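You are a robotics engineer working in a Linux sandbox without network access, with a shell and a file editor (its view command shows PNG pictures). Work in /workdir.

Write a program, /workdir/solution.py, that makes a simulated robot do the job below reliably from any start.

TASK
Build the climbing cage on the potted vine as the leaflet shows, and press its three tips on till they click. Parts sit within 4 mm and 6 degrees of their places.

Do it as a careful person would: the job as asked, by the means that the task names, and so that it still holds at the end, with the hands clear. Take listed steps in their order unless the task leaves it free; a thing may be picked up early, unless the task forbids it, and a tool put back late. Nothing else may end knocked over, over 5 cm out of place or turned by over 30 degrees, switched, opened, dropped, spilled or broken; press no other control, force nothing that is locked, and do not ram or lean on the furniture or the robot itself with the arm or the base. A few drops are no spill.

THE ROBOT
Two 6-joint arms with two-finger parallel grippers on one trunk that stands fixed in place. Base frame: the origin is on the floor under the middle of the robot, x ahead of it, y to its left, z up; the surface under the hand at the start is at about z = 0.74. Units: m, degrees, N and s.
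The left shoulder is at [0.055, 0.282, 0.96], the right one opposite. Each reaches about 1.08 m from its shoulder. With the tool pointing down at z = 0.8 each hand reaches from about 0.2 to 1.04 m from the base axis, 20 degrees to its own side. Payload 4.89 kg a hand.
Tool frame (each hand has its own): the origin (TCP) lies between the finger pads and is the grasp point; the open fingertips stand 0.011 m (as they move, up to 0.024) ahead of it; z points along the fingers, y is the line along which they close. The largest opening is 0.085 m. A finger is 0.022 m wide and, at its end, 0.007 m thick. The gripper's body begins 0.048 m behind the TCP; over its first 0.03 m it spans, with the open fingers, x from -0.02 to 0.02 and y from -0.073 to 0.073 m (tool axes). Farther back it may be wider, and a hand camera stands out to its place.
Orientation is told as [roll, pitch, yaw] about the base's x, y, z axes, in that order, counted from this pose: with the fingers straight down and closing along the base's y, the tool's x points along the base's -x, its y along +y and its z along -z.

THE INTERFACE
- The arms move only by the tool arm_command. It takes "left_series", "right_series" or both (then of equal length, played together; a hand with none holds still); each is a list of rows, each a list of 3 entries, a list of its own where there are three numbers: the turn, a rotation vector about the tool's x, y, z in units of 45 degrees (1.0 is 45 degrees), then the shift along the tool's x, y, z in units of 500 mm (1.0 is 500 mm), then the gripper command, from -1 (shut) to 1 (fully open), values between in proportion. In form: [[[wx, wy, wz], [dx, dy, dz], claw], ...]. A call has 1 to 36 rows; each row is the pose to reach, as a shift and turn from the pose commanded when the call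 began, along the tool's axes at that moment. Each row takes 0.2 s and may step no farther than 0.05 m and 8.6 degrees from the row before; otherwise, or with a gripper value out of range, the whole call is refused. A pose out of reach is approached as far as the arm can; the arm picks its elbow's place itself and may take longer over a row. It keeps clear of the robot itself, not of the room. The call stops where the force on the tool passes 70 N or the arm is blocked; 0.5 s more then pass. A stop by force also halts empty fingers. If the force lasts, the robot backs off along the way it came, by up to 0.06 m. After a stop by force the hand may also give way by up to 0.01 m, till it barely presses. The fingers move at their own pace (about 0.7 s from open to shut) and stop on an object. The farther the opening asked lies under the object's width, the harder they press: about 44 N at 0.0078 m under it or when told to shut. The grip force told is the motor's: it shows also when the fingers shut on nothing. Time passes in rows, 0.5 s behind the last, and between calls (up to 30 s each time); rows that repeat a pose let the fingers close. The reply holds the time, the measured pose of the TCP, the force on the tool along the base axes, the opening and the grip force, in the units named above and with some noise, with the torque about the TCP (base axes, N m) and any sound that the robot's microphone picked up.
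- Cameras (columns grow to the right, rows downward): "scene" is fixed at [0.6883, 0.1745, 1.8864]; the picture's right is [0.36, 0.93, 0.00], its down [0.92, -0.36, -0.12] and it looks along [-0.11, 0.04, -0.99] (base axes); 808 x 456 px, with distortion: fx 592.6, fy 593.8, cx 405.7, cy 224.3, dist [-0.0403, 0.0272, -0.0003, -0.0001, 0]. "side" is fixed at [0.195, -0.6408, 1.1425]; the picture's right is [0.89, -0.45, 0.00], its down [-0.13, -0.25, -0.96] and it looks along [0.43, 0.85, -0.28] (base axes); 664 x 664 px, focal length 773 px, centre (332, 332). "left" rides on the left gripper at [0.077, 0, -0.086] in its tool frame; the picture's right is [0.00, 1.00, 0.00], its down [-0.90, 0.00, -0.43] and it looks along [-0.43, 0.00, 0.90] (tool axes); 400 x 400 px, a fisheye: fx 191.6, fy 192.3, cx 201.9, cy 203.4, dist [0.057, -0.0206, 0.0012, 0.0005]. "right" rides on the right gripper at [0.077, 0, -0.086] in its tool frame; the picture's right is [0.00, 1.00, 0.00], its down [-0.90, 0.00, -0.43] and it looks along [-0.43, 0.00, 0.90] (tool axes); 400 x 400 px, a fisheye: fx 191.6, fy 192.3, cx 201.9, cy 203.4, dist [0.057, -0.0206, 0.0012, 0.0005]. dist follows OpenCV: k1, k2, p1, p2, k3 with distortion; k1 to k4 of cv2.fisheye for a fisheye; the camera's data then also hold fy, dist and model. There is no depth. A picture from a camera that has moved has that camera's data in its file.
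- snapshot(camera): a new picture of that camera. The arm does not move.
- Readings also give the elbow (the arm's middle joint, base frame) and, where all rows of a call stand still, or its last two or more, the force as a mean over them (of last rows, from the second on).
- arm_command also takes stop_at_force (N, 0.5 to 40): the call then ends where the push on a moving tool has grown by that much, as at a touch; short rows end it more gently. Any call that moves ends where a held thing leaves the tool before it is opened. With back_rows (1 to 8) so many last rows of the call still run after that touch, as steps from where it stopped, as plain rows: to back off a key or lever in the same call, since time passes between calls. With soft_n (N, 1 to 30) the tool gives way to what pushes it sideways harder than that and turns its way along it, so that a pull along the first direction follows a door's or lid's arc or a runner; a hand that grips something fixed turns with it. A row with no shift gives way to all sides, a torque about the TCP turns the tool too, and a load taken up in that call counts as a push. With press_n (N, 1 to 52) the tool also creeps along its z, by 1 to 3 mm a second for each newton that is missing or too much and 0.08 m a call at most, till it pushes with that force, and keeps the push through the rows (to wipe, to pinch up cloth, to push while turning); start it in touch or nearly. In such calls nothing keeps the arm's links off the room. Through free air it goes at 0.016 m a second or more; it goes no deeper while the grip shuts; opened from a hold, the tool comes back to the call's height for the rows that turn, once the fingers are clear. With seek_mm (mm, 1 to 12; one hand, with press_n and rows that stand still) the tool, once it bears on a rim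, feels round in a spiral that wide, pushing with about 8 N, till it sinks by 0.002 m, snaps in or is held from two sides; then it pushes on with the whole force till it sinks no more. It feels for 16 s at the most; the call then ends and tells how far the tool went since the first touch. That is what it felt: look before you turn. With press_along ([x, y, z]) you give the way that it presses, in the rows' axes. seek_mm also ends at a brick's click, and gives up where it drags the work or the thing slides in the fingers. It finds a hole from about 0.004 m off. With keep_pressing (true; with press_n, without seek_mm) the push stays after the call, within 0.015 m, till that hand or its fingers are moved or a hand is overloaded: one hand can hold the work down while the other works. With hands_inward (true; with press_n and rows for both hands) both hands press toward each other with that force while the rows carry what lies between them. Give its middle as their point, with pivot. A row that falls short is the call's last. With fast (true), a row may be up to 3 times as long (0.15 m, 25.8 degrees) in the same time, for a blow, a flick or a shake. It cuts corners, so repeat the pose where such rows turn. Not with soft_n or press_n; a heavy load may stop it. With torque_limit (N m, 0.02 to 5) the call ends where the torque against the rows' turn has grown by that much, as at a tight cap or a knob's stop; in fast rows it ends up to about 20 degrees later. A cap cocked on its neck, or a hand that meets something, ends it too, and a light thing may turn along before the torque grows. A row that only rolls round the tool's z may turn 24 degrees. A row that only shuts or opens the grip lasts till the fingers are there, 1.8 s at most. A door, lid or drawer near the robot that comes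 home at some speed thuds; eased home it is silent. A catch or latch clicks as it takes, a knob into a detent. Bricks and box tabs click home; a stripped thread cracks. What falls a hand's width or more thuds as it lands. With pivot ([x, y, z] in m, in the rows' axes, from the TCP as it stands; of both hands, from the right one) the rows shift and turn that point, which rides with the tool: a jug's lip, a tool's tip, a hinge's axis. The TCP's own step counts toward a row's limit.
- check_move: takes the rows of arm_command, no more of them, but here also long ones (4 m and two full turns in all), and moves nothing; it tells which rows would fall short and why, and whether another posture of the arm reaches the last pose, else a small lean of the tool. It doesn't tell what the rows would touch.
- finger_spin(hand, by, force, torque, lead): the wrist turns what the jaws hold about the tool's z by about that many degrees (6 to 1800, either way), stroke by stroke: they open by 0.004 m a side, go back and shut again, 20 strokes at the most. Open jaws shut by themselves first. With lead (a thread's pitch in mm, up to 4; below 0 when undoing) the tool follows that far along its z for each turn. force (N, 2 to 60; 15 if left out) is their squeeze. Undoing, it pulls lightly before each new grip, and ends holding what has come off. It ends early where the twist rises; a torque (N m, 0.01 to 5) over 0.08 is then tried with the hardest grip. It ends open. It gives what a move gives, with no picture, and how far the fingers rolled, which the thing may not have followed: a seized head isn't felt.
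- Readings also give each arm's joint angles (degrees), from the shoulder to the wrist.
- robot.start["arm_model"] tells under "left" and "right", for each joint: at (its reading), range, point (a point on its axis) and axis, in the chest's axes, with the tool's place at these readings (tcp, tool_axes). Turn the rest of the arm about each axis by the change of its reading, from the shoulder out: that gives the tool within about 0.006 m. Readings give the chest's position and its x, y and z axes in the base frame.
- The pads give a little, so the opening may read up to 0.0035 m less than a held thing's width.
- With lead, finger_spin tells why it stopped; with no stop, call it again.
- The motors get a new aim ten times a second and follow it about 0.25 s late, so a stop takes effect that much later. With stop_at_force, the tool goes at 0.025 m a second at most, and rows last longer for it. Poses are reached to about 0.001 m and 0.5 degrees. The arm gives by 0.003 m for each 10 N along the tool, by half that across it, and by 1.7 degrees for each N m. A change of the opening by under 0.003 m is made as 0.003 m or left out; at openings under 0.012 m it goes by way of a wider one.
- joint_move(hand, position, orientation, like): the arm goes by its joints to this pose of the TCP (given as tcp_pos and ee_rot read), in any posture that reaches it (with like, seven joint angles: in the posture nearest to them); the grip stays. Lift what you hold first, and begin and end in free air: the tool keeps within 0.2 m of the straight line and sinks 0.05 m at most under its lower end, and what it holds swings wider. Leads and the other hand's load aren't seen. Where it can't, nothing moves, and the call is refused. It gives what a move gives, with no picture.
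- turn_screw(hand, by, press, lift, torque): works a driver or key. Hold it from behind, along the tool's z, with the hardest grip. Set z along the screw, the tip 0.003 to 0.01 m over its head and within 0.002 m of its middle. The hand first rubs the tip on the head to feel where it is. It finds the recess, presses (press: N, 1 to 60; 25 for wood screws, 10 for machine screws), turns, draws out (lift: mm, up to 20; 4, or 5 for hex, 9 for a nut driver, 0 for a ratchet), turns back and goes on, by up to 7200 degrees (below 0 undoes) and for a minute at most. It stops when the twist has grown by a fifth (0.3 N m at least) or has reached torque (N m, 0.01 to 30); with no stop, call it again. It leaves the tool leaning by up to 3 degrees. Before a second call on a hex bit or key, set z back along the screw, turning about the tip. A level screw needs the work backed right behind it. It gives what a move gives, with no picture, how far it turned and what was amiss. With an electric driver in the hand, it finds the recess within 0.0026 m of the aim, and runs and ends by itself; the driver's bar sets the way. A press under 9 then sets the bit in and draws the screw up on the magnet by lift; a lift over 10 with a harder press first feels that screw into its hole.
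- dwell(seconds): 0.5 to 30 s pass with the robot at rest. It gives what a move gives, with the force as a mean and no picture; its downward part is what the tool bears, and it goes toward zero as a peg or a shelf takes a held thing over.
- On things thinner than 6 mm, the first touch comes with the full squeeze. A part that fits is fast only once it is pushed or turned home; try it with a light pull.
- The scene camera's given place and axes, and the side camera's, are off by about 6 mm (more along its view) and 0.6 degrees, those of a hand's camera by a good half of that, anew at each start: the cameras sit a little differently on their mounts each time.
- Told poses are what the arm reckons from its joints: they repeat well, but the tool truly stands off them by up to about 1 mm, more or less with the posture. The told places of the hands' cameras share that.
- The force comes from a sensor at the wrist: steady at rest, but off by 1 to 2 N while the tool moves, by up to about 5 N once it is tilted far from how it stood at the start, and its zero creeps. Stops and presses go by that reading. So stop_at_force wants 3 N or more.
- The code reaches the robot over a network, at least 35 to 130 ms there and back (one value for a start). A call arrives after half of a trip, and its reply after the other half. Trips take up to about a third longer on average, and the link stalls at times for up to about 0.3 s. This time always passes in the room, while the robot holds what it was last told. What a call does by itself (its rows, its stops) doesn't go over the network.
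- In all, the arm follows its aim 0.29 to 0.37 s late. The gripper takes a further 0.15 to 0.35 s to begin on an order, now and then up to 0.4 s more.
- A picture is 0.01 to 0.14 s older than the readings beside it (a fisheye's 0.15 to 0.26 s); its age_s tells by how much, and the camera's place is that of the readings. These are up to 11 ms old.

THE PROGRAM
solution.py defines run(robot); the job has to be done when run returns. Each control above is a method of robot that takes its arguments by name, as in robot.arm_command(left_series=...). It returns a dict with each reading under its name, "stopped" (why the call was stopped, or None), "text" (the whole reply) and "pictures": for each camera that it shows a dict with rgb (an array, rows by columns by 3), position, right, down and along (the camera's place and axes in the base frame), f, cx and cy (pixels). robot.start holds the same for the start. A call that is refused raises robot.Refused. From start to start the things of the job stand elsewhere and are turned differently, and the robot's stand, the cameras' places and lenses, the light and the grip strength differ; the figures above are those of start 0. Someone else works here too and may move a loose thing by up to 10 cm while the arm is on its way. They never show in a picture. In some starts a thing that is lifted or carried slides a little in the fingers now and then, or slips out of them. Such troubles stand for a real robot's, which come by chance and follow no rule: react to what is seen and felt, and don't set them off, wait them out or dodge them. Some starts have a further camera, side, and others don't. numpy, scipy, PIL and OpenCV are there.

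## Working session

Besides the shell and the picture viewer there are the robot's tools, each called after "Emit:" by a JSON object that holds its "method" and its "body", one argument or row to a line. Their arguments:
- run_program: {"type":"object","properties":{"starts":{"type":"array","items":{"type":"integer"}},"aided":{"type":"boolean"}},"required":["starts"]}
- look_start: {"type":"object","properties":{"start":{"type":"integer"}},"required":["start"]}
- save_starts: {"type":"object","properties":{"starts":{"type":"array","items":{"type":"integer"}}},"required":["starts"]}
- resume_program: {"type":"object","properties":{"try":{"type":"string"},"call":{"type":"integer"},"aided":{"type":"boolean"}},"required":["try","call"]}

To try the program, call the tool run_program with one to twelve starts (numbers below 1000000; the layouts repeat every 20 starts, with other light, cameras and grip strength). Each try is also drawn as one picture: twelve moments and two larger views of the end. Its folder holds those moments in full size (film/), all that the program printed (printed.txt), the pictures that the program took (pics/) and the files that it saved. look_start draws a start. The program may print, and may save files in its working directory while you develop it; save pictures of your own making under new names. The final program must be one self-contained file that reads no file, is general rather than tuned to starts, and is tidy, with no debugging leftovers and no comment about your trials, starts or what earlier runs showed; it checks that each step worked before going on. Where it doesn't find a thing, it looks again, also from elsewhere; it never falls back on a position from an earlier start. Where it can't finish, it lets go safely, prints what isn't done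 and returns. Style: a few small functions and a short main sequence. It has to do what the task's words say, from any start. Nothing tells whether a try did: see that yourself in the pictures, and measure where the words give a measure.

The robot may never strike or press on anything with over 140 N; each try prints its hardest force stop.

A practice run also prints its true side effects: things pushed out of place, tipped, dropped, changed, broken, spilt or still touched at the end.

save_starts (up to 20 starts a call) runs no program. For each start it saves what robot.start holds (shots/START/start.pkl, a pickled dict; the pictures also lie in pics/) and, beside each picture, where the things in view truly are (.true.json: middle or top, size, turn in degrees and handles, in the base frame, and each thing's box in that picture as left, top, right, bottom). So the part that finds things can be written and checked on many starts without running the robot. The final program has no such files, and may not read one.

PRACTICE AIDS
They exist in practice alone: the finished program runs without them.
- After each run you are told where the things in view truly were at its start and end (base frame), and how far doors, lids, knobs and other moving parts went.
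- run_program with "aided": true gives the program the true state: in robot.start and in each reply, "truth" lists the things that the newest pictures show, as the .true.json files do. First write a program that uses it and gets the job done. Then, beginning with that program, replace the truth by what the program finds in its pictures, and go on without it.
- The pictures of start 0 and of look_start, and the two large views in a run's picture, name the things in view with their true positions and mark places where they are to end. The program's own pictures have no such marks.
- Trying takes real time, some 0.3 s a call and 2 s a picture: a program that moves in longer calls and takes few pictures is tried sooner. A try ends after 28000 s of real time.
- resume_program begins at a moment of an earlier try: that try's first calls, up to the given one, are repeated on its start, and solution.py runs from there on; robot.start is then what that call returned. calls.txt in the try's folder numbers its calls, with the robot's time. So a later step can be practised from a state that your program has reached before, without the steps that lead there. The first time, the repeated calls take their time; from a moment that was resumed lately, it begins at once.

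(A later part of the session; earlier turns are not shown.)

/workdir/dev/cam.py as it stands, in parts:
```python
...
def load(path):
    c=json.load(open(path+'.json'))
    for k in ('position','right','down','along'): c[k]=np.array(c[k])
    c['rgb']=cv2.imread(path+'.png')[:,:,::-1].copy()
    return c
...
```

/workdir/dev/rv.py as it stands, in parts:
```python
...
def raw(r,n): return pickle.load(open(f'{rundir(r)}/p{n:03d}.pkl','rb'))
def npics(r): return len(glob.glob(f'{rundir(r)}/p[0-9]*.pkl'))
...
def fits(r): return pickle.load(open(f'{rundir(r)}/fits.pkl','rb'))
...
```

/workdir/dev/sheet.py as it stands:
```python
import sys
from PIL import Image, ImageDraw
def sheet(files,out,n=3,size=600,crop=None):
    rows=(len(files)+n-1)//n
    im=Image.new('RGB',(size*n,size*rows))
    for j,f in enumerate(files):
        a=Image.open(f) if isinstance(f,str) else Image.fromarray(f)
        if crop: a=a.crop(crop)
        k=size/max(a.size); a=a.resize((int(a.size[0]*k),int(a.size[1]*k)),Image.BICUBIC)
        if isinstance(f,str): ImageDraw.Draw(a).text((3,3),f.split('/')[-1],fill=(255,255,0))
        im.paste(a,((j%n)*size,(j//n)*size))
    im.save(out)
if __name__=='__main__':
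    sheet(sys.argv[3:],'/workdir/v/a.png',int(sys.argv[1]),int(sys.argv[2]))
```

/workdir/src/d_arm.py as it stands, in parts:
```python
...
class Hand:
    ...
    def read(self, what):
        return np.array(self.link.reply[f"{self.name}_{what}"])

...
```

```bash
cd /workdir && cat src/e_look.py src/f_task.py
```

```text
# ---------------------------------------------------------------- looking round

CAMERA_PLACE = np.array([0.077, 0, -0.086])
CLEAR_SIGHT = np.array([-0.15, 0, 0.99])    # from the camera, well clear of the fingers
WHOLE_TABLE = ((0.56, 0.2), (0.32, 0.58))


def sighting(target, heading, tilt, distance):
    """The tool pose from which the camera has the target in clear sight."""
    axes = tool_axes(heading, tilt)
    return pose(target - axes @ (distance * CLEAR_SIGHT + CAMERA_PLACE), axes)


def look_at(bench, hand, target, sights, distance, count=None):
    """Pictures of the target from each sight (turn from the arm's heading, tilt) that is free."""
    park(bench, hand.other)
    hand.opening = NARROW
    space, pictures = Space(bench, hand, NARROW), []
    heading = hand.posture(pose(target, TOOL_DOWN))[2]
    for swing, tilt in sights:
        tools = (sighting(target, heading + swing, tilt, d) for d in distance + np.arange(0, 0.15, 0.02))
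        tool = next((tool for tool in tools if space.room(tool) > 20 * MM and tool[2, 3] > TABLE + 0.07), None)
        if tool is not None and len(pictures) != count:
            travel(bench, hand, tool)
            pictures.append(hand.look())
    return pictures


def locate_pot(bench):
    """Finds the pot from high up."""
    pictures = []
    for hand in bench.hands:
        park(bench, hand.other)
        for across in (0.17, 0.02):
            hand.move(pose([0.53, 0.16 + hand.side * across, 1.08], tool_axes(0, 0)))
            pictures.append(hand.look())
    found = find(POT, pictures, TABLE + 85 * MM, (0.56, 0.17), (0.28, 0.33), 1)
    if not found:
        raise Trouble("the potted vine is not to be seen")
    bench.pot = found[0]


def survey(bench, hand):
    """Pictures of the hand's side of the table."""
    targets = [np.array([0.62, bench.pot.pose[1, 3] + hand.side * across, TABLE]) for across in (0.12, 0.27, 0.40)]
    return [picture for target, sight in zip(targets, ((-35 * hand.side, 20), (0, 0), (35 * hand.side, 20)))
            for picture in look_at(bench, hand, target, [sight], 0.30)]


def take_stock(bench, kind, *picture_sets):
    """Finds the loose parts of the kind anew."""
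    missing = LEAFLET[len(bench.mounted):].count(kind)
    found = distinct([part for pictures in picture_sets
                      for part in find(kind, pictures, TABLE + 13 * MM, *WHOLE_TABLE, missing)])[:missing]
    bench.loose = [part for part in bench.loose if part.kind is not kind] + found
    return found


def calibrate(bench, hand, parts):
    """Finds how the camera sits on the hand by looking at the same parts from several sides."""
    target = np.mean([part.middle for part in parts], 0)
    sights = [(-70, 15), (-20, 45), (0, -10), (30, 45), (80, 15)]
    pictures = look_at(bench, hand, target, sights, 0.2)
    leeway = block_diag(*[slack(10, 5)] * len(parts))
    error = fit(parts, pictures, leeway, (12, 8, 6, 4, 3, 2, 2), wobble=0.1, misplaced=5)
    if len(pictures) < 4 or min(part.match for part in parts) < 0.55:
        raise Trouble(f"the {hand.name} camera's views don't agree")
    hand.mount = hand.mount @ error
    return pictures


def locate_board(bench):
    """The stake board lies under the two rows of stakes."""
    long, short = (np.mean([p.pose[:3, 3] for p in bench.loose if p.kind is kind], 0) for kind in (LONG_STAKE, SHORT_STAKE))
    bench.board = pose([*short[:2], (long[2] + short[2]) / 2]) @ spun(bearing(long - short))


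def get_ready(bench):
    left, right = bench.hands
    for hand in bench.hands:
        hand.move(hand.rest)
    locate_pot(bench)
    pictures = survey(bench, left)
    calibrate(bench, left, take_stock(bench, HOOP, pictures)[:1])
    take_stock(bench, HOOP, pictures)
    pictures = survey(bench, right)
    take_stock(bench, LONG_STAKE, pictures)
    pictures += calibrate(bench, right, take_stock(bench, SHORT_STAKE, pictures))
    take_stock(bench, LONG_STAKE, pictures)
    take_stock(bench, TIP, pictures)
    locate_board(bench)
    pictures = look_at(bench, right, bench.pot.middle, [(-45, 25), (45, 25), (0, 0)], 0.19)
    bench.pot, = find(POT, pictures, TABLE + 85 * MM, bench.pot.middle[:2], (0.09, 0.09), 1)


def inspect(bench, hand, part):
    """Looks at a loose part from close by and gives its exact pose."""
    sights = [(-40, 25), (40, 25), (0, 0), (-80, 10), (80, 10)]
    pictures = look_at(bench, hand, part.middle, sights, 0.17, 2)
    others = [p for p in bench.loose if p.kind.colour is not part.kind.colour]
    found = find(part.kind, pictures, TABLE + 13 * MM, part.middle[:2], (0.09, 0.09), 3, 10, others)
    found = [p for p in found if np.linalg.norm(p.middle - part.middle) < 25 * MM and p.match > 0.55]
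    if not found:
        raise Trouble(f"the {part.kind.name} is not where it was")
    part.pose, part.match = found[0].pose, found[0].match


def watch(bench, hand, target):
    """Brings the hand to where its camera sees the target from beside the other hand's."""
    space = Space(bench, hand, NARROW)
    balls = bench.obstacles()
    balls = balls[np.linalg.norm(balls[:, :3] - target, axis=1) > 30 * MM]
    across = bearing(target - apply(hand.other.tool, CAMERA_PLACE))

    def worth(heading, tilt, distance):
        tool = sighting(target, heading, tilt, distance)
        sight = np.linspace(target, apply(tool, CAMERA_PLACE), 20)
        free = np.min(np.linalg.norm(sight[:, None] - balls[:, :3], axis=-1) - balls[:, 3], initial=10 * MM)
        askew = abs(abs(wrapped(heading - across)) - 100)
        return (space.merit(tool) - 100 * (space.room(tool) < 25 * MM) + 0.4 * free / MM
                - askew / 8 - distance / 0.02 - abs(tilt - 50) / 15)

    views = product(-hand.side * np.arange(-30, 106, 15), (30, 45, 58), (0.19, 0.22, 0.26))
    hand.opening = NARROW
    travel(bench, hand, sighting(target, *max(views, key=lambda view: worth(*view))))


def measure(bench, pictures, load=None, reaches=(6, 4, 3, 2, 2)):
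    """Sees where the cage and the held part are, to each other above all."""
    bench.straighten()
    cage = bench.cage()
    whole = np.vstack([riding(part.pose, bench.pot.pose) @ slack(2, 0.01, 2, 0.5) for part in cage])
    leeway = np.c_[whole, block_diag(np.zeros((6, 6)), *[slack(0.4, 0.5, 1, 0.5)] * len(bench.mounted))]
    if load:
        leeway = block_diag(leeway, in_fingers(load))
    fit(cage + [load] * bool(load), pictures, leeway, reaches, wobble=1)


def in_fingers(part):
    """The nudges that a held part may take: it can slide and swing between the pads."""
    between_pads = np.diag([3 * MM, 0.5 * MM, 3 * MM, *np.radians([0.7, 4, 0.7])])
    return riding(part.pose, pose(15 * MM * UP)) @ between_pads

# ---------------------------------------------------------------- taking and placing

def backed(tool, distance):
    return tool @ pose(-distance * UP)


def keel_down(part):
    """A round part's pose, spun so that its x axis points as far down as it can."""
    if part.kind is HOOP or lean(part.pose) < 10:
        return part.pose
    return part.pose @ spun(bearing(-part.pose[2, :2]))


def span(kind, grasp):
    """How wide the part is between the pads."""
    return 28 * MM if abs(grasp[2, 1]) > 0.7 else kind.width


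def best_goal(bench, hand, kind, grasp, goals, rise):
    """The best of the goal poses for a part held so: (merit, goal)."""
    space = Space(bench, hand, span(kind, grasp) + 10 * MM)
    tools = [goal @ grasp for goal in goals]
    merits = [space.merit(tool, shifted(tool, rise * UP), backed(tool, 50 * MM)) for tool in tools]
    return max(merits), goals[int(np.argmax(merits))]


def best_grasp(bench, hand, part, grasps, goals):
    """The grasp that has the most room both here and at one of the goals, or None."""
    options, start = [], keel_down(part)
    for cost, grasp in grasps:
        space, tool = Space(bench, hand, span(part.kind, grasp) + 12 * MM, [part]), start @ grasp
        options.append((space.merit(tool, backed(tool, 50 * MM), shifted(tool, 40 * MM * UP)) - cost, grasp))
    options = sorted((o for o in options if o[0] > -np.inf), key=lambda o: -o[0])[:8]
    options = [(merit + best_goal(bench, hand, part.kind, grasp, goals, 70 * MM)[0], grasp) for merit, grasp in options]
    merit, grasp = max(options, key=lambda o: o[0], default=(-np.inf, None))
    return grasp if merit > -np.inf else None


def pick_up(bench, hand, part, grasp):
    tool, width = keel_down(part) @ grasp, span(part.kind, grasp)
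    hand.opening = width + 12 * MM
    travel(bench, hand, backed(tool, 50 * MM))
    seen = Part(part.kind, part.pose)
    fit([seen], [hand.look()], slack(1.5, 2), (4, 3, 2))
    if seen.match < 0.45 or np.linalg.norm(seen.middle - part.middle) > 3 * MM:
        raise Trouble(f"the {part.kind.name} is not where it was")
    hand.move(backed(tool, 20 * MM), step=10 * MM)
    reached = hand.feel(tool, 6, 2.5 * MM) < 4 * MM
    held = np.linalg.inv(hand.tool) @ keel_down(part)
    if reached:
        hand.grip(0)
    if not reached or abs(hand.gap - width) > 3.5 * MM:
        hand.grip(width + 12 * MM)
        hand.move(backed(tool, 50 * MM), step=8 * MM)
        raise Trouble(f"the fingers missed the {part.kind.name}")
    bench.loose.remove(part)
    part.pose, part.holder, hand.load = held, hand, part
    hand.move(shifted(hand.tool, 25 * MM * UP), step=4 * MM)
    hand.move(shifted(hand.tool, 25 * MM * UP), step=10 * MM)


def holds(hand):
    return hand.load is not None and hand.gap > hand.load.kind.width - 4 * MM


def let_go(hand):
    """Opens the fingers a little and draws them back; gives the part that was held."""
    part, hand.load = hand.load, None
    part.pose, part.holder = hand.tool @ part.pose, None
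    hand.grip(hand.gap + 10 * MM)
    hand.move(backed(hand.tool, 50 * MM), step=8 * MM)
    return part


def free_spots(bench, hand, kind):
    """Poses for laying a part on the bare table in front, the way that suits mounting it."""
    balls, spots = bench.obstacles(), []
    size = np.ptp(kind.core, axis=0).max() / 2 + 50 * MM
    for x, across in product((0.40, 0.34), (0.12, 0.2, 0.28, 0.36)):
        place = np.array([x, hand.base[1] - hand.side * across, TABLE])
        if np.linalg.norm(balls[:, :2] - place[:2], axis=1).min() > size and bench.floor(place[None] + [size, 0, 0]) < TABLE + 5 * MM:
            spots.append(place)
    lying, rest = (0, 0) if kind is HOOP else (90, kind.width / 2)
    return [pose(place + (rest + drop) * UP, turn("yz", lying, heading)) @ pose(-kind.core.mean(0)[2] * UP * (kind is not HOOP))
            for place in spots[:2] for drop in (1.5 * MM, 6 * MM) for heading in (0, 60, -60)]


def lay_down(bench, hand):
    part = hand.load
    spots = free_spots(bench, hand, part.kind)
    low = [spot for spot in spots if spot[2, 3] < spots[0][2, 3] + MM]
    grasp = np.linalg.inv(part.pose)
    merit, spot = best_goal(bench, hand, part.kind, grasp, low, 50 * MM)
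    if merit == -np.inf:
        merit, spot = best_goal(bench, hand, part.kind, grasp, spots, 50 * MM)
    travel(bench, hand, shifted(spot @ grasp, 30 * MM * UP))
    hand.feel(shifted(spot @ grasp, -1.5 * MM * UP), 4)
    bench.loose.append(let_go(hand))


def seats(bench, kind, post):
    return [bench.seat(kind, post)[0] @ spun(a) for a in range(0, 360, 120 if kind is HOOP else 15)]


def next_post(bench, hand, kind):
    """The farthest post that still lacks such a part."""
    if kind is HOOP:
        return None
    free = set(range(3)) - {post for post, part in bench.mounted if part.kind is kind}
    return max(free, key=lambda post: np.linalg.norm(bench.seat(kind, post)[0][:3, 3] - hand.base))


def fetch(bench, kind):
    """Takes a part of the kind in a grasp fit for mounting it, after laying it elsewhere if need be."""
    parts = sorted((p for p in bench.loose if p.kind is kind), key=lambda p: p.middle[1])
    if not parts:
        raise Trouble(f"no {kind.name} is to be seen")
    part = parts[0]
    hand = bench.hands[int(part.middle[1] < bench.pot.middle[1])]
    for _ in range(3):
        inspect(bench, hand, part)
        grasp = best_grasp(bench, hand, part, kind.grasps, seats(bench, kind, next_post(bench, hand, kind)))
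        if grasp is not None:
            pick_up(bench, hand, part, grasp)
            return hand
        grasp = best_grasp(bench, hand, part, kind.rough_grasps, free_spots(bench, hand, kind))
        if grasp is None:
            break
        pick_up(bench, hand, part, grasp)
        lay_down(bench, hand)
    raise Trouble(f"there is no room to take the {kind.name}")


def look_with_both(bench, hand, reaches=(6, 4, 3, 2, 2)):
    pictures = [hand.look(), hand.other.snapshot()]
    if not holds(hand):
        raise Trouble(f"the {hand.load.kind.name} slipped out")
    measure(bench, pictures, hand.load, reaches)
    if hand.load.match < 0.45:
        raise Trouble(f"the {hand.load.kind.name} can't be made out in the fingers")


def line_up(bench, hand, post, spin):
    """Brings the held part right over its spigots; gives the tool's pose for the part seated."""
    part = hand.load
    for attempt in range(5):
        look_with_both(bench, hand, (6, 4, 3, 2, 2) if attempt else (12, 8, 6, 4, 3, 2, 2))
        seat, standing = bench.seat(part.kind, post)
        tool = seat @ spin @ np.linalg.inv(part.pose)
        now, hover = hand.tool @ part.pose, shifted(seat, (standing + 7 * MM) * UP)
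        if apart(now, hover) < 2 * MM and lean(now) < 1.5:
            return tool
        hand.move(shifted(tool, (standing + 7 * MM) * UP), step=5 * MM)
    raise Trouble(f"the {part.kind.name} won't line up")


def set_on(bench, hand, post):
    """Lowers the held part onto its spigots, with the other hand's camera looking on."""
    part = hand.load
    seat, standing = bench.seat(part.kind, post)
    merit, goal = best_goal(bench, hand, part.kind, np.linalg.inv(part.pose), seats(bench, part.kind, post), 70 * MM)
    if merit == -np.inf:
        raise Trouble(f"there is no room to mount the {part.kind.name}")
    above = shifted(goal @ np.linalg.inv(part.pose), (standing + 28 * MM) * UP)
    travel(bench, hand, above)
    watch(bench, hand.other, seat[:3, 3] + standing * UP)
    for _ in range(3):
        tool = line_up(bench, hand, post, np.linalg.inv(seat) @ goal)
        hand.move(shifted(tool, (standing + 3 * MM) * UP), step=2 * MM)
        if hand.feel(shifted(tool, -2 * MM * UP), 5) < (13 if part.kind is TIP else 7) * MM:
            return
        hand.move(shifted(tool, (standing + 7 * MM) * UP), step=4 * MM)
    raise Trouble(f"the {part.kind.name} won't go on")


def press_home(bench, hand):
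    """Pushes the held tip down till it clicks."""
    heard = len(bench.link.heard)
    for force in (18, 28):
        hand.press_down(force)
        if any("snap" in sound or "click" in sound for sound in bench.link.heard[heard:]):
            return
    raise Trouble("the tip did not click")


def mount(bench, hand):
    kind = hand.load.kind
    post = next_post(bench, hand, kind)
    set_on(bench, hand, post)
    if kind is TIP:
        press_home(bench, hand)
    bench.mounted.append((post, let_go(hand)))
    measure(bench, [hand.look(), hand.other.snapshot()])


def recover(bench):
    for hand in bench.hands:
        if holds(hand):
            lay_down(bench, hand)
        hand.load, hand.opening = None, NARROW
    surveys = [survey(bench, hand) for hand in bench.hands]
    for kind in (LONG_STAKE, SHORT_STAKE, HOOP, TIP):
        take_stock(bench, kind, *surveys)


def run(robot):
    bench = Bench(robot)
    get_ready(bench)
    troubles = 0
    while len(bench.mounted) < len(LEAFLET) and troubles < 3:
        try:
            mount(bench, fetch(bench, LEAFLET[len(bench.mounted)]))
        except Trouble:
            troubles += 1
            recover(bench)
    for hand in bench.hands:
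        park(bench, hand)
```

```bash
cd /workdir && cat dev/dbg.py dev/rv.py dev/lg.sh; cat dev/fake.py; cat dev/exp.py; ls runs; ls runs/009_start1 | head -50
```

```text
# ======== debugging hooks (not part of the final program)
import pickle, sys, traceback, time as _time
np.set_printoptions(precision=1,suppress=True,linewidth=200)
_log=open('log.txt','w'); _pics=[]; _state={'calls':0}
def L(*a): print(*a,file=_log,flush=True)
def _d(p):
    return f"{p.kind.name}{'*' if p.holder else ''} {p.pose[:3,3]*1e3} lean {lean(p.pose):.1f}/{bearing(p.pose[:3,2]):.0f} m{p.match:.2f}/{p.edges}"
def _t(p): return p and (p.kind.name,p.pose.tolist(),p.holder and p.holder.name)
_ask=Link.ask
def ask(s,c,**k):
    r=_ask(s,c,**k); _state['calls']+=1
    for h in re.findall(r"heard: (.*)",r['text']): L(f'  ** heard {h} call {_state["calls"]}'); _state.setdefault('heard',[]).append(h)
    _state['truth']=r.get('truth')
    return r
Link.ask=ask
_follow=Hand.follow
def follow(s,path,**o):
    r=_follow(s,path,**o); rep=s.link.reply; o={k:v for k,v in o.items() if k!='press_along'}
    L(f"  t{rep['time']} #{_state['calls']} {s.name[0]} n{len(path)} {o or ''} at {s.tool[:3,3]*1e3} err {(s.tool[:3,3]-path[-1][:3,3])*1e3} F{s.read('ft_force')} gap {s.gap*1e3:.1f} j6 {s.read('joint angles')[6]:.0f}",'|'+rep['stopped'][:140] if rep['stopped'] else '')
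    return r
Hand.follow=follow
_pinit=Picture.__init__
def pinit(s,hand,data):
    _pinit(s,hand,data); s.no=len(_pics); _pics.append(0)
    d=dict(name=hand.name,hands={h.name:(h.tool,h.gap,bool(h.load)) for h in (hand,hand.other)},data=dict(data),mount=hand.mount.copy(),t=hand.link.reply['time'],truth=_state.get('truth'))
    with open(f'p{s.no:03d}.pkl','wb') as f: pickle.dump(d,f)
Picture.__init__=pinit
_fit=fit; _quiet=[0]; _fits=[]
def _keep(pictures,parts,before,others=()):
    _fits.append(dict(pics=[p.no for p in pictures],mounts={p.hand.name:p.hand.mount.copy() for p in pictures},parts=[_t(p) for p in parts],before=before,others=[_t(p) for p in others],grades=[(p.match,p.edges) for p in parts]))
    pickle.dump(_fits,open('fits.pkl','wb'))
def fit(parts,pictures,*a,**k):
    before=[p.pose.copy() for p in parts]; r=_fit(parts,pictures,*a,**k)
    if not _quiet[0]:
        _keep(pictures,parts,before,a[2] if len(a)>2 else k.get('others',()))
        mv=lambda p,b:f"moved {(p.pose[:3,3]-b[:3,3])*1e3} {lean(p.pose,b[:3,2]):.1f}deg"
        if len(parts)==1: L(f' fit#{len(_fits)-1}',[q.no for q in pictures],_d(parts[0]),mv(parts[0],before[0]))
        else: L(f' fit#{len(_fits)-1}',[q.no for q in pictures],f'{parts[0].pose[:3,3]*1e3}',' '.join(f'{p.match:.2f}/{p.edges}' for p in parts[:-1]),'|',_d(parts[-1]),mv(parts[-1],before[-1]))
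        if k.get('misplaced'): L(' mount',r[:3,3]*1e3,Rotation.from_matrix(r[:3,:3]).as_rotvec(degrees=True))
    return r
_find=find
def find(kind,pictures,*a,**k):
    _quiet[0]+=1
    try: r=_find(kind,pictures,*a,**k)
    finally: _quiet[0]-=1
    _keep(pictures,r,None)
    L(f' find#{len(_fits)-1}',kind.name,[q.no for q in pictures],'; '.join(_d(p)[len(kind.name):] for p in r)); return r
def _save(b):
    st=dict(start={k:b.link.reply[k] for k in ('arm_model','chest position')},pot=_t(b.pot),board=None if b.board is None else b.board.tolist(),loose=[_t(p) for p in b.loose],
        mounted=[(q,_t(p)) for q,p in b.mounted],hands=[(h.mount.tolist(),h.opening,_t(h.load)) for h in b.hands])
    pickle.dump(st,open(f's{_state["calls"]:04d}.pkl','wb'))
def _wrap(name):
    f=globals()[name]
    def g(*a,**k):
        L('==',name,f'#{_state["calls"]}',*[x.name if isinstance(x,(Kind,Hand)) else _d(x) for x in a if isinstance(x,(Kind,Hand,Part))])
        if a and isinstance(a[0],Bench):
            _state['bench']=a[0]
            if name in ('fetch','mount','recover'): _save(a[0])
        try: return f(*a,**k)
        except Trouble as e:
            if not getattr(e,'said',0): L('!! TROUBLE',name,e); _state.setdefault('tr',[]).append(f"#{_state['calls']} {str(e)[:70]}"); e.said=1
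            raise
    globals()[name]=g
for _n in ('get_ready','locate_pot','calibrate','fetch','inspect','pick_up','lay_down','mount','let_go','recover','press_home','find_cage','search'):
    if _n in globals(): _wrap(_n)
_run=run
def run(robot):
    try: _run(robot)
    except Exception: L(traceback.format_exc()); print('EXC',traceback.format_exc()[-120:])
    finally:
        print('troubles',_state.get('tr'),'heard',_state.get('heard'),'mounted',len(_state['bench'].mounted),'cpu',round(_time.process_time()))
import sys,glob,json,time,pickle,os; sys.path.insert(0,'/workdir/dev'); os.chdir('/workdir')
for f in sorted(glob.glob('/workdir/src/[a-z]_*.py')): exec(compile(open(f).read(),f,'exec'))
from sheet import sheet
np.set_printoptions(precision=2,suppress=True,linewidth=170)
KINDS={k.name:k for k in (LONG_STAKE,SHORT_STAKE,HOOP,TIP,POT)}
class RH: pass
def rundir(r): return sorted(glob.glob(f'runs/{r}'.replace('_','_start') if '_' in r else f'runs/{r}*'))[-1]
def raw(r,n): return pickle.load(open(f'{rundir(r)}/p{n:03d}.pkl','rb'))
def npics(r): return len(glob.glob(f'{rundir(r)}/p[0-9]*.pkl'))
def rp(r,n,mounts=None):
    d=raw(r,n); hs={}
    for k,(tool,gap,load) in d['hands'].items(): h=hs[k]=RH(); h.name,h.tool,h.gap,h.load,h.mount=k,tool,gap,load,d['mount']
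    hs['left'].other,hs['right'].other=hs['right'],hs['left']; h=hs[d['name']]
    if mounts and d['name'] in mounts: h.mount=mounts[d['name']]
    p=Picture(h,d['data']); p.raw=d['data']['rgb']; p.t=d['t']; p.truth=d['truth']; p.no=n
    p.tools={**p.tools,**{k:v.tool for k,v in hs.items()}}; return p
def mounts(r):
    m={}
    for f in fits(r): m.update(f['mounts'])
    return m
def fits(r): return pickle.load(open(f'{rundir(r)}/fits.pkl','rb'))
def mk(t): return Part(KINDS[t[0]],np.array(t[1]),t[2])
def draw(p,parts,z=3,crop=True,others=()):
    im=cv2.resize((255*(p.raw/255.)**.7).astype(np.uint8),None,fx=z,fy=z,interpolation=cv2.INTER_CUBIC); al=[]
    m=cv2.resize(p.open_view,None,fx=z,fy=z,interpolation=cv2.INTER_NEAREST); im[m==0,2]=np.maximum(im[m==0,2],90)
    ev=[*parts,*others]; depths={c:depth_map(p,[q for q in ev if q.kind.colour is c]) for c in {q.kind.colour for q in ev}}
    for part in parts:
        pts,px,out,_=outline(p,part,depths)
        if not len(px): continue
        off,ok=edge_offsets(p,part.kind.colour,px,out,2)
        for uv,o,k in zip(px,off,ok):
            a=(uv+.5)*z; al.append(a); cv2.circle(im,(int(a[0]),int(a[1])),1 if z>2 else 0,(255,255,255) if k and abs(o)<1 else (255,0,255),-1)
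    if not crop or not al: return im
    al=np.array(al); c=(al.min(0)+al.max(0))/2; h=(np.ptp(al,axis=0).max()/2+10*z)
    return cv2.getRectSubPix(im,(int(2*h),int(2*h)),tuple(c))
def show(args,crop=True,size=500,ncol=3):
    ims=[]
    for no in args:
        if '_' in no or (len(no)==3 and no[0]=='0'): r=no; continue
        if no.startswith('p'): ims.append(draw(rp(r,int(no[1:])),[],crop=False)); continue
        f=fits(r)[int(no)]
        for n in f['pics']: ims.append(draw(rp(r,n,f['mounts']),[mk(t) for t in f['parts']],crop=crop,others=[mk(t) for t in f['others']]))
    sheet(ims,'v/a.png',min(ncol,len(ims)),size)
def state(r,call):
    st=pickle.load(open(f'{rundir(r)}/s{call:04d}.pkl','rb')); rob=RH(); rob.start=dict(st['start']); b=Bench(rob)
    for h in b.hands: put(h,h.rest)
    b.pot=mk(st['pot']); b.board=np.array(st['board']); b.loose=[mk(t) for t in st['loose']]; b.mounted=[(p,mk(t)) for p,t in st['mounted']]
    for h,(m,o,l) in zip(b.hands,st['hands']):
        h.mount=np.array(m); h.load=l and mk(l)
        if l: h.load.holder=h
    return b
def put(h,T,gap=.02):
    h.link.reply.update({h.name+'_tcp_pos':T[:3,3].tolist(),h.name+'_ee_rot':Rotation.from_matrix(T[:3,:3]@TOOL_DOWN).as_euler('xyz',degrees=True).tolist(),h.name+'_finger_gap':gap})
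if __name__=='__main__':
    a=sys.argv[1:]; show([x for x in a if x!='-f'],'-f' not in a,int(os.environ.get('S',500)),int(os.environ.get('N',3)))
#!/bin/bash
# short view of a run's log: lg.sh run [from-pattern]
d=$(ls -d /workdir/runs/$(echo $1 | sed "s/_/_start/")$([[ $1 == *_* ]] || echo "*") | tail -1)
grep -v "^  t.* [lr] n[0-9]*  at.*j6 -\?[0-9]* $" $d/log.txt | grep -v '^  File\|^    ' | sed -n "/${2:-.}/,\$p" | cut -c1-${W:-260} | ${H:-tail} -${N:-70}
"""fake.py layout [seed] : kinematic stand-in with synthetic pictures; smoke test only"""
import sys,os,json,pickle,time
import numpy as np, cv2
lay=int(sys.argv[1]); seed=int(sys.argv[2]) if len(sys.argv)>2 else 0; DROP=float(os.environ.get('DROP',0))
os.makedirs(f'/tmp/fake{lay}',exist_ok=True)
s0=pickle.load(open(f'/workdir/shots/{lay}/start.pkl','rb')); things={}
for c in ['scene','side','left','right']:
    for t in json.load(open(f'/workdir/shots/{lay}/pics/000_{c}.true.json'))['things']: things[(t['name'],tuple(t['centre']))]=t
os.chdir(f'/tmp/fake{lay}'); os.system('rm -f *.pkl')
S={}; exec(compile(open('/workdir/solution.py').read(),'solution.py','exec'),S); g=type('G',(),S); rng=np.random.default_rng(seed)
pose,turn,apply,Part,spun,UP=(S[k] for k in 'pose turn apply Part spun UP'.split())
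NOM=pose([.077,0,-.086],np.array([[0,1,0],[-.9026,0,-.4305],[-.4305,0,.9026]]).T)
COL={'long stake':(50,95,55),'hoop':(50,95,55),'potted vine':(50,95,55),'short stake':(150,170,80),'tip':(200,100,40)}
def lying(kind,xy,z=.74):
    if kind is g.HOOP: return pose([*xy,z])@spun(rng.uniform(0,360))
    return pose([*xy,z+kind.width/2],turn('yz',90,rng.uniform(0,360)))@pose(-kind.core.mean(0))
class Robot:
    class Refused(Exception): pass
    def __init__(s):
        s.t=0; s.parts=[]; s.held={}; s.heard=None; s.done=[]
        cs=lambda n:[np.array(k[1]) for k in things if k[0]==n]
        t=[t for k,t in things.items() if k[0]=='potted vine'][0]; yaw=[v for k,v in t.items() if 'yaw' in k or 'turn' in k][0]
        s.pot=Part(g.POT,pose([*t['centre'][:2],.74])@spun(yaw+90))
        a=cs('short stake')+[c-[.058,0,0] for c in cs('long stake')]; mid=np.array([np.median([c[0] for c in a]),(min(c[1] for c in a)+max(c[1] for c in a))/2,.749]); s.mid=mid
        for y in (-.062,0,.062): s.parts+=[Part(g.SHORT_STAKE,pose(mid+[0,y,0])),Part(g.LONG_STAKE,pose(mid+[.058,y,0]))]
        s.parts+=[Part(g.HOOP,lying(g.HOOP,c[:2],.749)) for c in cs('cage hoop')]
        tips=cs('stake tip'); tips+=[mid+[-.12,.04*i,0] for i in range(3-len(tips))]
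        s.parts+=[Part(g.TIP,lying(g.TIP,c[:2],s.floor(c,.012))) for c in tips]
        s.tool={h:pose(s0[h+'_tcp_pos'],turn('xyz',s0[h+'_ee_rot'])@g.TOOL_DOWN) for h in ('left','right')}; s.gap={'left':.085,'right':.085}
        s.start={**s0,**s.reply()}
    def floor(s,c,m=0): return .749 if (abs(c[:2]-s.mid[:2])<g.BOARD_HALF+m).all() else .74
    def reply(s,stopped=None):
        r={'time':round(s.t,1),'stopped':stopped,'text':f'heard: {s.heard}' if s.heard else ''}; s.heard=None
        for h,T in s.tool.items():
            r.update({h+'_tcp_pos':T[:3,3].tolist(),h+'_ee_rot':g.Rotation.from_matrix(T[:3,:3]@g.TOOL_DOWN).as_euler('xyz',degrees=True).tolist(),h+'_finger_gap':s.gap[h],h+'_ft_force':[0.,0,0],h+'_joint angles':[0.]*7})
        return r
    def dwell(s,seconds): s.t+=seconds+.5; return s.reply()
    def seat_of(s,p):
        for z in ([.19,.267] if p.kind is g.HOOP else [g.LEVELS[p.kind]]):
            for d in ([0*UP] if p.kind is g.HOOP else g.THIRDS):
                c=apply(s.pot.pose,.055*d+z*UP); e=p.pose[:3,3]-c
                if np.hypot(*e[:2])<.003 and -.01<e[2]<.02: return c
    def arm_command(s,left_series=None,right_series=None,**o):
        h='left' if left_series else 'right'; rows=left_series or right_series; T0=s.tool[h].copy(); prev=np.eye(4); assert 1<=len(rows)<=36
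        for w,d,c in rows:
            st=pose(np.array(d)*.5,g.Rotation.from_rotvec(np.array(w)*45,degrees=True).as_matrix()); e=np.linalg.inv(prev)@st; prev=st; s.t+=.2
            if np.linalg.norm(e[:3,3])>.05 or np.degrees(g.Rotation.from_matrix(e[:3,:3]).magnitude())>8.6 or abs(c)>1: raise s.Refused('row too long')
            s.tool[h]=T0@st; want=.085*(c+1)/2
            if h in s.held:
                p,rel=s.held[h]; p.pose=s.tool[h]@rel; c=s.seat_of(p)
                if want>s.gap[h]:
                    del s.held[h]; s.gap[h]=want
                    if c is not None: p.pose[:3,3]=c; s.done.append(p)
                elif c is not None and 'press_n' in o:
                    if p.pose[2,3]-c[2]>.002: s.heard='snap'
                    s.tool[h]=T0=g.shifted(s.tool[h],c-p.pose[:3,3]); p.pose=s.tool[h]@rel
                elif c is not None and 'stop_at_force' in o and p.pose[2,3]-c[2]<(.007 if p.kind is g.TIP else 0): return s.reply('force')
                elif c is None and rng.random()<DROP:
                    xy=p.middle[:2]+rng.normal(0,.03,2); v=xy-s.pot.pose[:2,3]; xy=s.pot.pose[:2,3]+v*max(1,.16/np.linalg.norm(v))
                    p.pose=lying(p.kind,xy,s.floor(xy,.03)); del s.held[h]; s.gap[h]=want; s.heard='thud'; print('dropped',p.kind.name,xy); return s.reply('left the tool')
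            else:
                s.gap[h]=want
                for p in s.parts:
                    q=apply(np.linalg.inv(s.tool[h])@p.pose,p.kind.core)
                    if want<.005 and ((abs(q[:,0])<.013)&(abs(q[:,1])<.008)&(abs(q[:,2]-.008)<.018)).any():
                        s.held[h]=(p,np.linalg.inv(s.tool[h])@p.pose); s.gap[h]=.028 if p.kind is g.TIP and abs(s.held[h][1][1,2])>.7 else p.kind.width
        s.t+=.7; return s.reply()
    def snapshot(s,camera):
        d=dict(s0['pictures'][camera]); F=s.tool[camera]@NOM; d.update(position=F[:3,3].copy(),right=F[:3,0],down=F[:3,1],along=F[:3,2]); F=F@g.nudge([.002,-.001,.003,.003,0,-.004])
        P=g.Picture.__new__(g.Picture); P.focal=np.array([d['f'],d['fy']]); P.centre=np.array([d['cx'],d['cy']]); P.distortion=np.r_[d['dist'][::-1],1]
        im=np.full((400,400,3),190,np.float32); Z=np.full((400,400),9,np.float32)
        for p in [s.pot]+s.parts:
            q=apply(np.linalg.inv(F)@p.pose,p.kind.skin[:,:3]); ix=np.clip(np.round(P.project(q)).astype(int),0,399); z=np.full((400,400),9,np.float32); z[ix[:,1],ix[:,0]]=np.linalg.norm(q,axis=1)
            z=cv2.morphologyEx(z,cv2.MORPH_OPEN,np.ones((5,5),np.uint8)); m=z<Z; im[m]=COL[p.kind.name]; Z[m]=z[m]
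        d['rgb']=np.clip(cv2.GaussianBlur(cv2.dilate(im,np.ones((1,1))),(0,0),.8)+rng.normal(0,2,im.shape),0,255).astype(np.uint8)
        return {'pictures':{camera:d},'text':''}
r=Robot(); S['run'](r); print('layout',lay,'done',len(r.done),'t',round(r.t))
"""exp.py body.py statefile : builds solution.py = library + debug hooks + embedded state + body (defines main(bench))"""
import sys,subprocess,base64
subprocess.run('cat src/[a-z]_*.py dev/dbg.py > solution.py',shell=True,cwd='/workdir')
st=base64.b64encode(open(sys.argv[2],'rb').read()).decode()
open('/workdir/solution.py','a').write(f'''
import base64
def _restore(robot):
    st=pickle.loads(base64.b64decode("{st}"))
    K={{k.name:k for k in (LONG_STAKE,SHORT_STAKE,HOOP,TIP,POT)}}
    for k,v in st['start'].items(): robot.start.setdefault(k,v)
    if 'left_tcp_pos' not in robot.start: robot.start.update(robot.dwell(seconds=0.5))
    b=Bench(robot); mk=lambda t: t and Part(K[t[0]],np.array(t[1]),t[2])
    b.pot=mk(st['pot']); b.board=np.array(st['board']); b.loose=[mk(t) for t in st['loose']]; b.mounted=[(p,mk(t)) for p,t in st['mounted']]
    for h,(m,o,l) in zip(b.hands,st['hands']): h.mount=np.array(m); h.opening=o; h.load=mk(l)
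    _state['bench']=b
    return b
'''+open(sys.argv[1]).read()+'''
_run=lambda robot: main(_restore(robot))
''')
002_start0
003_start0
003_start13
003_start8
004_start0
005_start0
006_start0
007_start0
008_start0
009_start1
009_start10
009_start11
009_start12
009_start2
009_start3
009_start4
009_start5
009_start6
009_start7
009_start8
009_start9
calls.txt
film
film.png
fits.pkl
log.txt
p000.pkl
p001.pkl
p002.pkl
p003.pkl
p004.pkl
p005.pkl
p006.pkl
p007.pkl
p008.pkl
p009.pkl
p010.pkl
p011.pkl
p012.pkl
p013.pkl
p014.pkl
p015.pkl
p016.pkl
p017.pkl
p018.pkl
p019.pkl
p020.pkl
p021.pkl
p022.pkl
p023.pkl
p024.pkl
p025.pkl
p026.pkl
p027.pkl
p028.pkl
p029.pkl
p030.pkl
p031.pkl
p032.pkl
p033.pkl
p034.pkl
p035.pkl
p036.pkl
p037.pkl
p038.pkl
p039.pkl
p040.pkl
p041.pkl
p042.pkl
p043.pkl
p044.pkl
```

View /workdir/start0/pics/000_side.png

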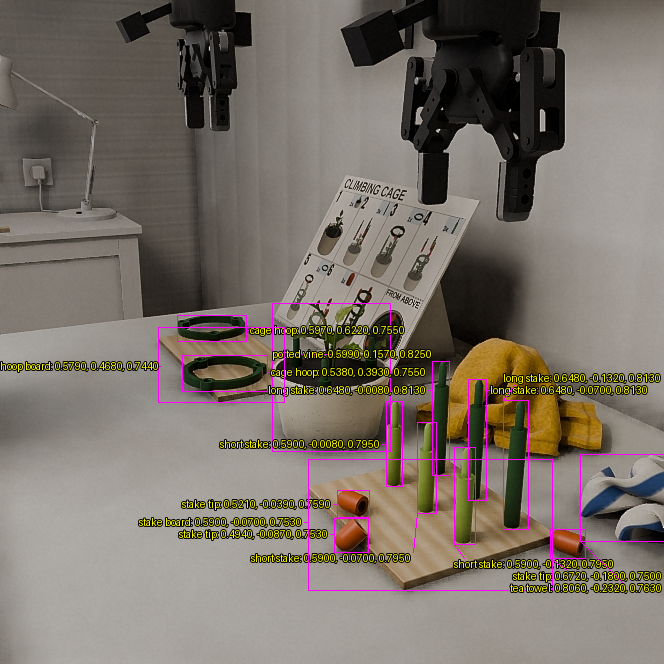

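View /workdir/start0/pics/000_scene.png

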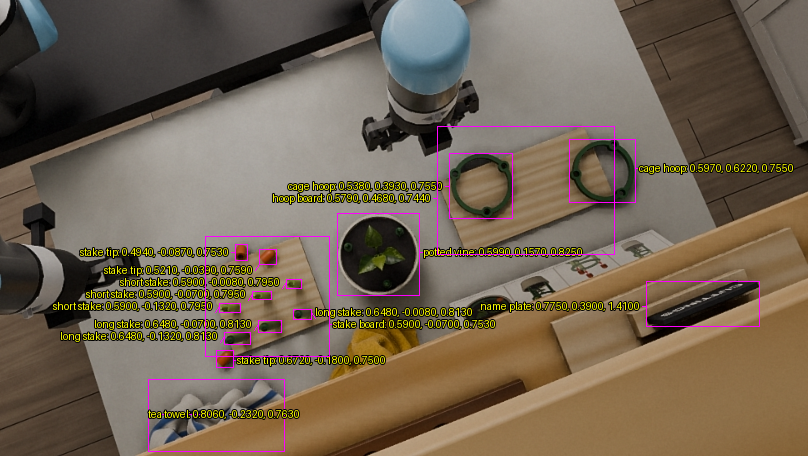

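```bash
cd /workdir && python3 - <<'E'
import json,glob
import numpy as np
np.set_printoptions(precision=0,suppress=True,linewidth=200)
for lay in range(20):
    things={}
    for c in ['scene','side','left','right']:
        try:
            for t in json.load(open(f'shots/{lay}/pics/000_{c}.true.json'))['things']: things[(t['name'],tuple(t['centre']))]=t
        except FileNotFoundError: pass
    if lay==0: print(list(things.values())[0])
    out=[]
    for n in ['potted vine','short stake','cage hoop','stake tip']:
        cs=[np.array(k[1][:2])*1e3 for k in things if k[0]==n]
        if n=='short stake': cs=[np.mean(cs,0)] if cs else []
        out.append(n[:5]+' '+' '.join(str(c) for c in cs))
    print(lay,' | '.join(out))
print({k[0] for k in things})
E
```

```text
{'name': 'potted vine', 'centre': [0.599, 0.157, 0.825], 'size': [0.146, 0.146, 0.17], 'yaw': 26.0, 'tilt': 0, 'foot_top_z': [0.74, 0.91], 'box': [318, 165, 386, 235]}
0 potte [599. 157.] | short [590. -70.] | cage  [597. 622.] [538. 393.] | stake [521. -39.] [494. -87.] [ 672. -180.]
1 potte [590. 170.] | short [590. -70.] | cage  [556. 623.] [551. 363.] | stake [498.  10.] [548. -49.] [596.  50.]
2 potte [587. 210.] | short [640.  -6.] | cage  [669. 622.] [644. 407.] | stake [538. -14.] [578. -86.] [602.  79.]
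3 potte [616. 251.] | short [690.  30.] | cage  [670. 652.] [660. 462.] | stake [718. -86.] [785.   1.] [651. -34.]
4 potte [482. 174.] | short [590. -70.] | cage  [572. 599.] [563. 443.] | stake [619.  39.] [526. -35.] [693.  23.]
5 potte [603. 175.] | short [590. -20.] | cage  [590. 593.] [576. 395.] | stake [703. -15.] [478. -64.] [557. -64.]
6 potte [481.  75.] | short [ 590. -120.] | cage  [536. 566.] [605. 322.] | stake [532. -58.] [ 712. -214.] [ 556. -170.]
7 potte [540. 203.] | short [655. -67.] | cage  [625. 600.] [644. 406.] | stake [701.  54.] [554.  24.] [575. -46.]
8 potte [579. 227.] | short [590. -20.] | cage  [589. 631.] [576. 428.] | stake [460.  29.] [532. -20.] [479. -99.]
9 potte [551. 208.] | short [590. -20.] | cage  [578. 567.] [534. 401.] | stake [522.  53.] [527. -54.] [ 540. -150.]
10 potte [608. 122.] | short [ 596. -123.] | cage  [597. 495.] [526. 314.] | stake [525. -33.] [557. -81.] [468. -98.]
11 potte [506. 232.] | short [590. -20.] | cage  [609. 634.] [531. 452.] | stake [558.  29.] [531.  90.] [ 607. -128.]
12 potte [570. 218.] | short [634. -14.] | cage  [657. 633.] [585. 438.] | stake [ 582. -122.] [558.  90.] [561. -19.]
13 potte [532. 131.] | short [ 638. -112.] | cage  [649. 545.] [671. 382.] | stake [ 529. -170.] [599. -60.] [ 592. -164.]
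14 potte [644. 124.] | short [ 690. -120.] | cage  [663. 543.] [677. 350.] | stake [ 620. -193.] [585. -69.] [ 692. -246.]
15 potte [482.  77.] | short [ 598. -177.] | cage  [536. 520.] [522. 303.] | stake [ 544. -111.] [ 535. -197.] [ 516. -237.]
16 potte [500. 152.] | short [590. -70.] | cage  [550. 612.] [580. 379.] | stake [535. -35.] [557. -98.] [ 489. -125.]
17 potte [574. 131.] | short [637. -65.] | cage  [650. 624.] [656. 393.] | stake [598.   1.] [572. -48.] [544. -87.]
18 potte [606. 137.] | short [ 590. -120.] | cage  [614. 519.] [538. 361.] | stake [ 444. -151.] [537. -83.] [ 521. -239.]
19 potte [622. 113.] | short [ 690. -120.] | cage  [645. 530.] [633. 316.] | stake [ 795. -103.] [ 655. -140.] [636. -48.]
{'stake board', 'long stake', 'short stake', 'hoop board', 'cage hoop', 'potted vine', 'stake tip', 'tea towel'}
```

```bash
cd /workdir && cat dev/chroma.py; python3 - <<'E'
exec(open('dev/rv.py').read().split("if __name__")[0])
d=raw('009_1',14); print(d['truth'] and [(t['name'],t['centre']) for t in d['truth']][:20] if isinstance(d['truth'],list) else d['truth'])
for s in range(1,13): print(s,npics(f'009_{s}'),[ (f['pics'][0],f['pics'][-1],f['parts'][0][0] if f['parts'] else None,len(f['parts'])) for f in fits(f'009_{s}')[:10]])
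E
```

```text
import sys; sys.path.insert(0,'/workdir/dev')
from rv import *
ims=[]
for s in range(1,13):
    im=np.full((400,400,3),255,np.uint8); xy=lambda u,v:(int((u+.5)*330),int((1.2-v)*250))
    def sc(u,v,cs,r):
        for a,b,c in zip(u,v,cs): cv2.circle(im,xy(a,b),r,tuple(int(x) for x in c),-1)
    r=f'009_{s}'; m=mounts(r)
    for n in range(4,20):
        if n>=npics(r): break
        p=rp(r,n,m)
        if p.hand.name!='right': continue
        rgb=cv2.GaussianBlur(p.rgb,(0,0),.8); u,v=chroma(rgb); k=(p.open_view>0)&(np.random.rand(400,400)<.02)
        sc(u[k],v[k],np.clip(rgb[k]*170,0,200),0)
        for t in p.truth:
            if t['name'] in('long stake','short stake'):
                L=t['name']=='long stake'; z=np.linspace(.755,.845 if L else .81,12); pts=np.c_[np.tile(t['centre'][:2],(12,1)),z]; px=p.project(apply(np.linalg.inv(p.frame),pts)); ok=pick(p.open_view,px)>0
                f=(z[ok]-.755)/.09; sc(pick(u,px)[ok],pick(v,px)[ok],np.c_[255*(1-f),0*f,255*f] if L else [(0,200,0)]*12,1)
    cv2.line(im,xy(.1-.06,-.3),xy(.1+.24,1.2),(0,0,0)); cv2.line(im,xy(0,-1),xy(0,2),(200,200,200)); cv2.line(im,xy(-1,0),xy(1,0),(200,200,200)); ims.append(im)
sheet(ims,'v/a.png',4,400)
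[('potted vine', [0.59, 0.17, 0.825]), ('long stake', [0.648, -0.008, 0.813]), ('long stake', [0.648, -0.07, 0.813]), ('long stake', [0.648, -0.132, 0.813]), ('cage hoop', [0.556, 0.623, 0.755]), ('short stake', [0.59, -0.008, 0.795]), ('short stake', [0.59, -0.07, 0.795]), ('short stake', [0.59, -0.132, 0.795]), ('cage hoop', [0.551, 0.363, 0.755]), ('stake tip', [0.498, 0.01, 0.757]), ('stake tip', [0.548, -0.049, 0.759]), ('stake tip', [0.596, 0.05, 0.75]), ('stake board', [0.59, -0.07, 0.753]), ('yellow t-shirt', [0.808, 0.074, 0.772]), ('tea towel', [0.806, -0.232, 0.763]), ('hoop board', [0.573, 0.472, 0.744])]
1 53 [(0, 3, 'potted vine', 1), (4, 6, 'hoop', 2), (7, 10, 'hoop', 1), (4, 6, 'hoop', 2), (11, 13, 'long stake', 3), (11, 13, 'short stake', 3), (14, 18, 'short stake', 3), (11, 18, 'long stake', 1), (11, 18, 'tip', 3), (19, 21, 'potted vine', 1)]
2 54 [(0, 3, 'potted vine', 1), (4, 6, 'hoop', 2), (7, 11, 'hoop', 1), (4, 6, 'hoop', 2), (12, 14, 'long stake', 3), (12, 14, 'short stake', 3), (15, 19, 'short stake', 3), (12, 19, 'long stake', 1), (12, 19, 'tip', 3), (20, 22, 'potted vine', 1)]
3 117 [(0, 3, 'potted vine', 1), (4, 6, 'hoop', 2), (7, 11, 'hoop', 1), (4, 6, 'hoop', 2), (12, 14, 'long stake', 3), (12, 14, 'short stake', 3), (15, 18, 'short stake', 3), (12, 18, 'long stake', 3), (12, 18, 'tip', 3), (19, 20, 'potted vine', 1)]
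4 34 [(0, 3, 'potted vine', 1), (4, 6, 'hoop', 2), (7, 10, 'hoop', 1), (4, 6, 'hoop', 2), (11, 13, 'long stake', 3), (11, 13, 'short stake', 3), (14, 18, 'short stake', 3), (11, 18, 'long stake', 3), (11, 18, 'tip', 3), (19, 21, 'potted vine', 1)]
5 53 [(0, 3, 'potted vine', 1), (4, 6, 'hoop', 2), (7, 10, 'hoop', 1), (4, 6, 'hoop', 2), (11, 13, 'long stake', 3), (11, 13, 'short stake', 3), (14, 18, 'short stake', 3), (11, 18, 'long stake', 1), (11, 18, 'tip', 3), (19, 21, 'potted vine', 1)]
6 127 [(0, 3, 'potted vine', 1), (4, 6, 'hoop', 2), (7, 11, 'hoop', 1), (4, 6, 'hoop', 2), (12, 14, 'long stake', 3), (12, 14, 'short stake', 3), (15, 19, 'short stake', 3), (12, 19, 'long stake', 3), (12, 19, 'tip', 3), (20, 22, 'potted vine', 1)]
7 140 [(0, 3, 'potted vine', 1), (4, 6, 'hoop', 2), (7, 11, 'hoop', 1), (4, 6, 'hoop', 2), (12, 14, 'long stake', 3), (12, 14, 'short stake', 3), (15, 19, 'short stake', 3), (12, 19, 'long stake', 3), (12, 19, 'tip', 3), (20, 22, 'potted vine', 1)]
8 134 [(0, 3, 'potted vine', 1), (4, 6, 'hoop', 2), (7, 10, 'hoop', 1), (4, 6, 'hoop', 2), (11, 13, 'long stake', 3), (11, 13, 'short stake', 3), (14, 18, 'short stake', 3), (11, 18, 'long stake', 2), (11, 18, 'tip', 3), (19, 20, 'potted vine', 1)]
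9 20 [(0, 3, 'potted vine', 1), (4, 6, 'hoop', 2), (7, 11, 'hoop', 1), (4, 6, 'hoop', 2), (12, 14, 'long stake', 2), (12, 14, 'short stake', 3), (15, 19, 'short stake', 3), (12, 19, None, 0), (12, 19, 'tip', 3)]
10 133 [(0, 3, 'potted vine', 1), (4, 6, 'hoop', 2), (7, 11, 'hoop', 1), (4, 6, 'hoop', 2), (12, 14, 'long stake', 3), (12, 14, 'short stake', 3), (15, 19, 'short stake', 3), (12, 19, 'long stake', 3), (12, 19, 'tip', 3), (20, 22, 'potted vine', 1)]
11 19 [(0, 3, 'potted vine', 1), (4, 6, 'hoop', 2), (7, 10, 'hoop', 1), (4, 6, 'hoop', 2), (11, 13, 'long stake', 3), (11, 13, 'short stake', 3), (14, 18, 'short stake', 3), (11, 18, None, 0), (11, 18, 'tip', 3)]
12 138 [(0, 3, 'potted vine', 1), (4, 6, 'hoop', 2), (7, 10, 'hoop', 1), (4, 6, 'hoop', 2), (11, 13, 'long stake', 3), (11, 13, 'short stake', 3), (14, 18, 'short stake', 3), (11, 18, 'long stake', 3), (11, 18, 'tip', 3), (19, 21, 'potted vine', 1)]
```

```bash
cd /workdir && S=400 N=4 python3 dev/rv.py -f 009_3 p0 p1 p2 p3 p4 p5 p6 p12 p13 p14 p15 p16 p17 p18 p19 p20
```

```text
(no output)
```

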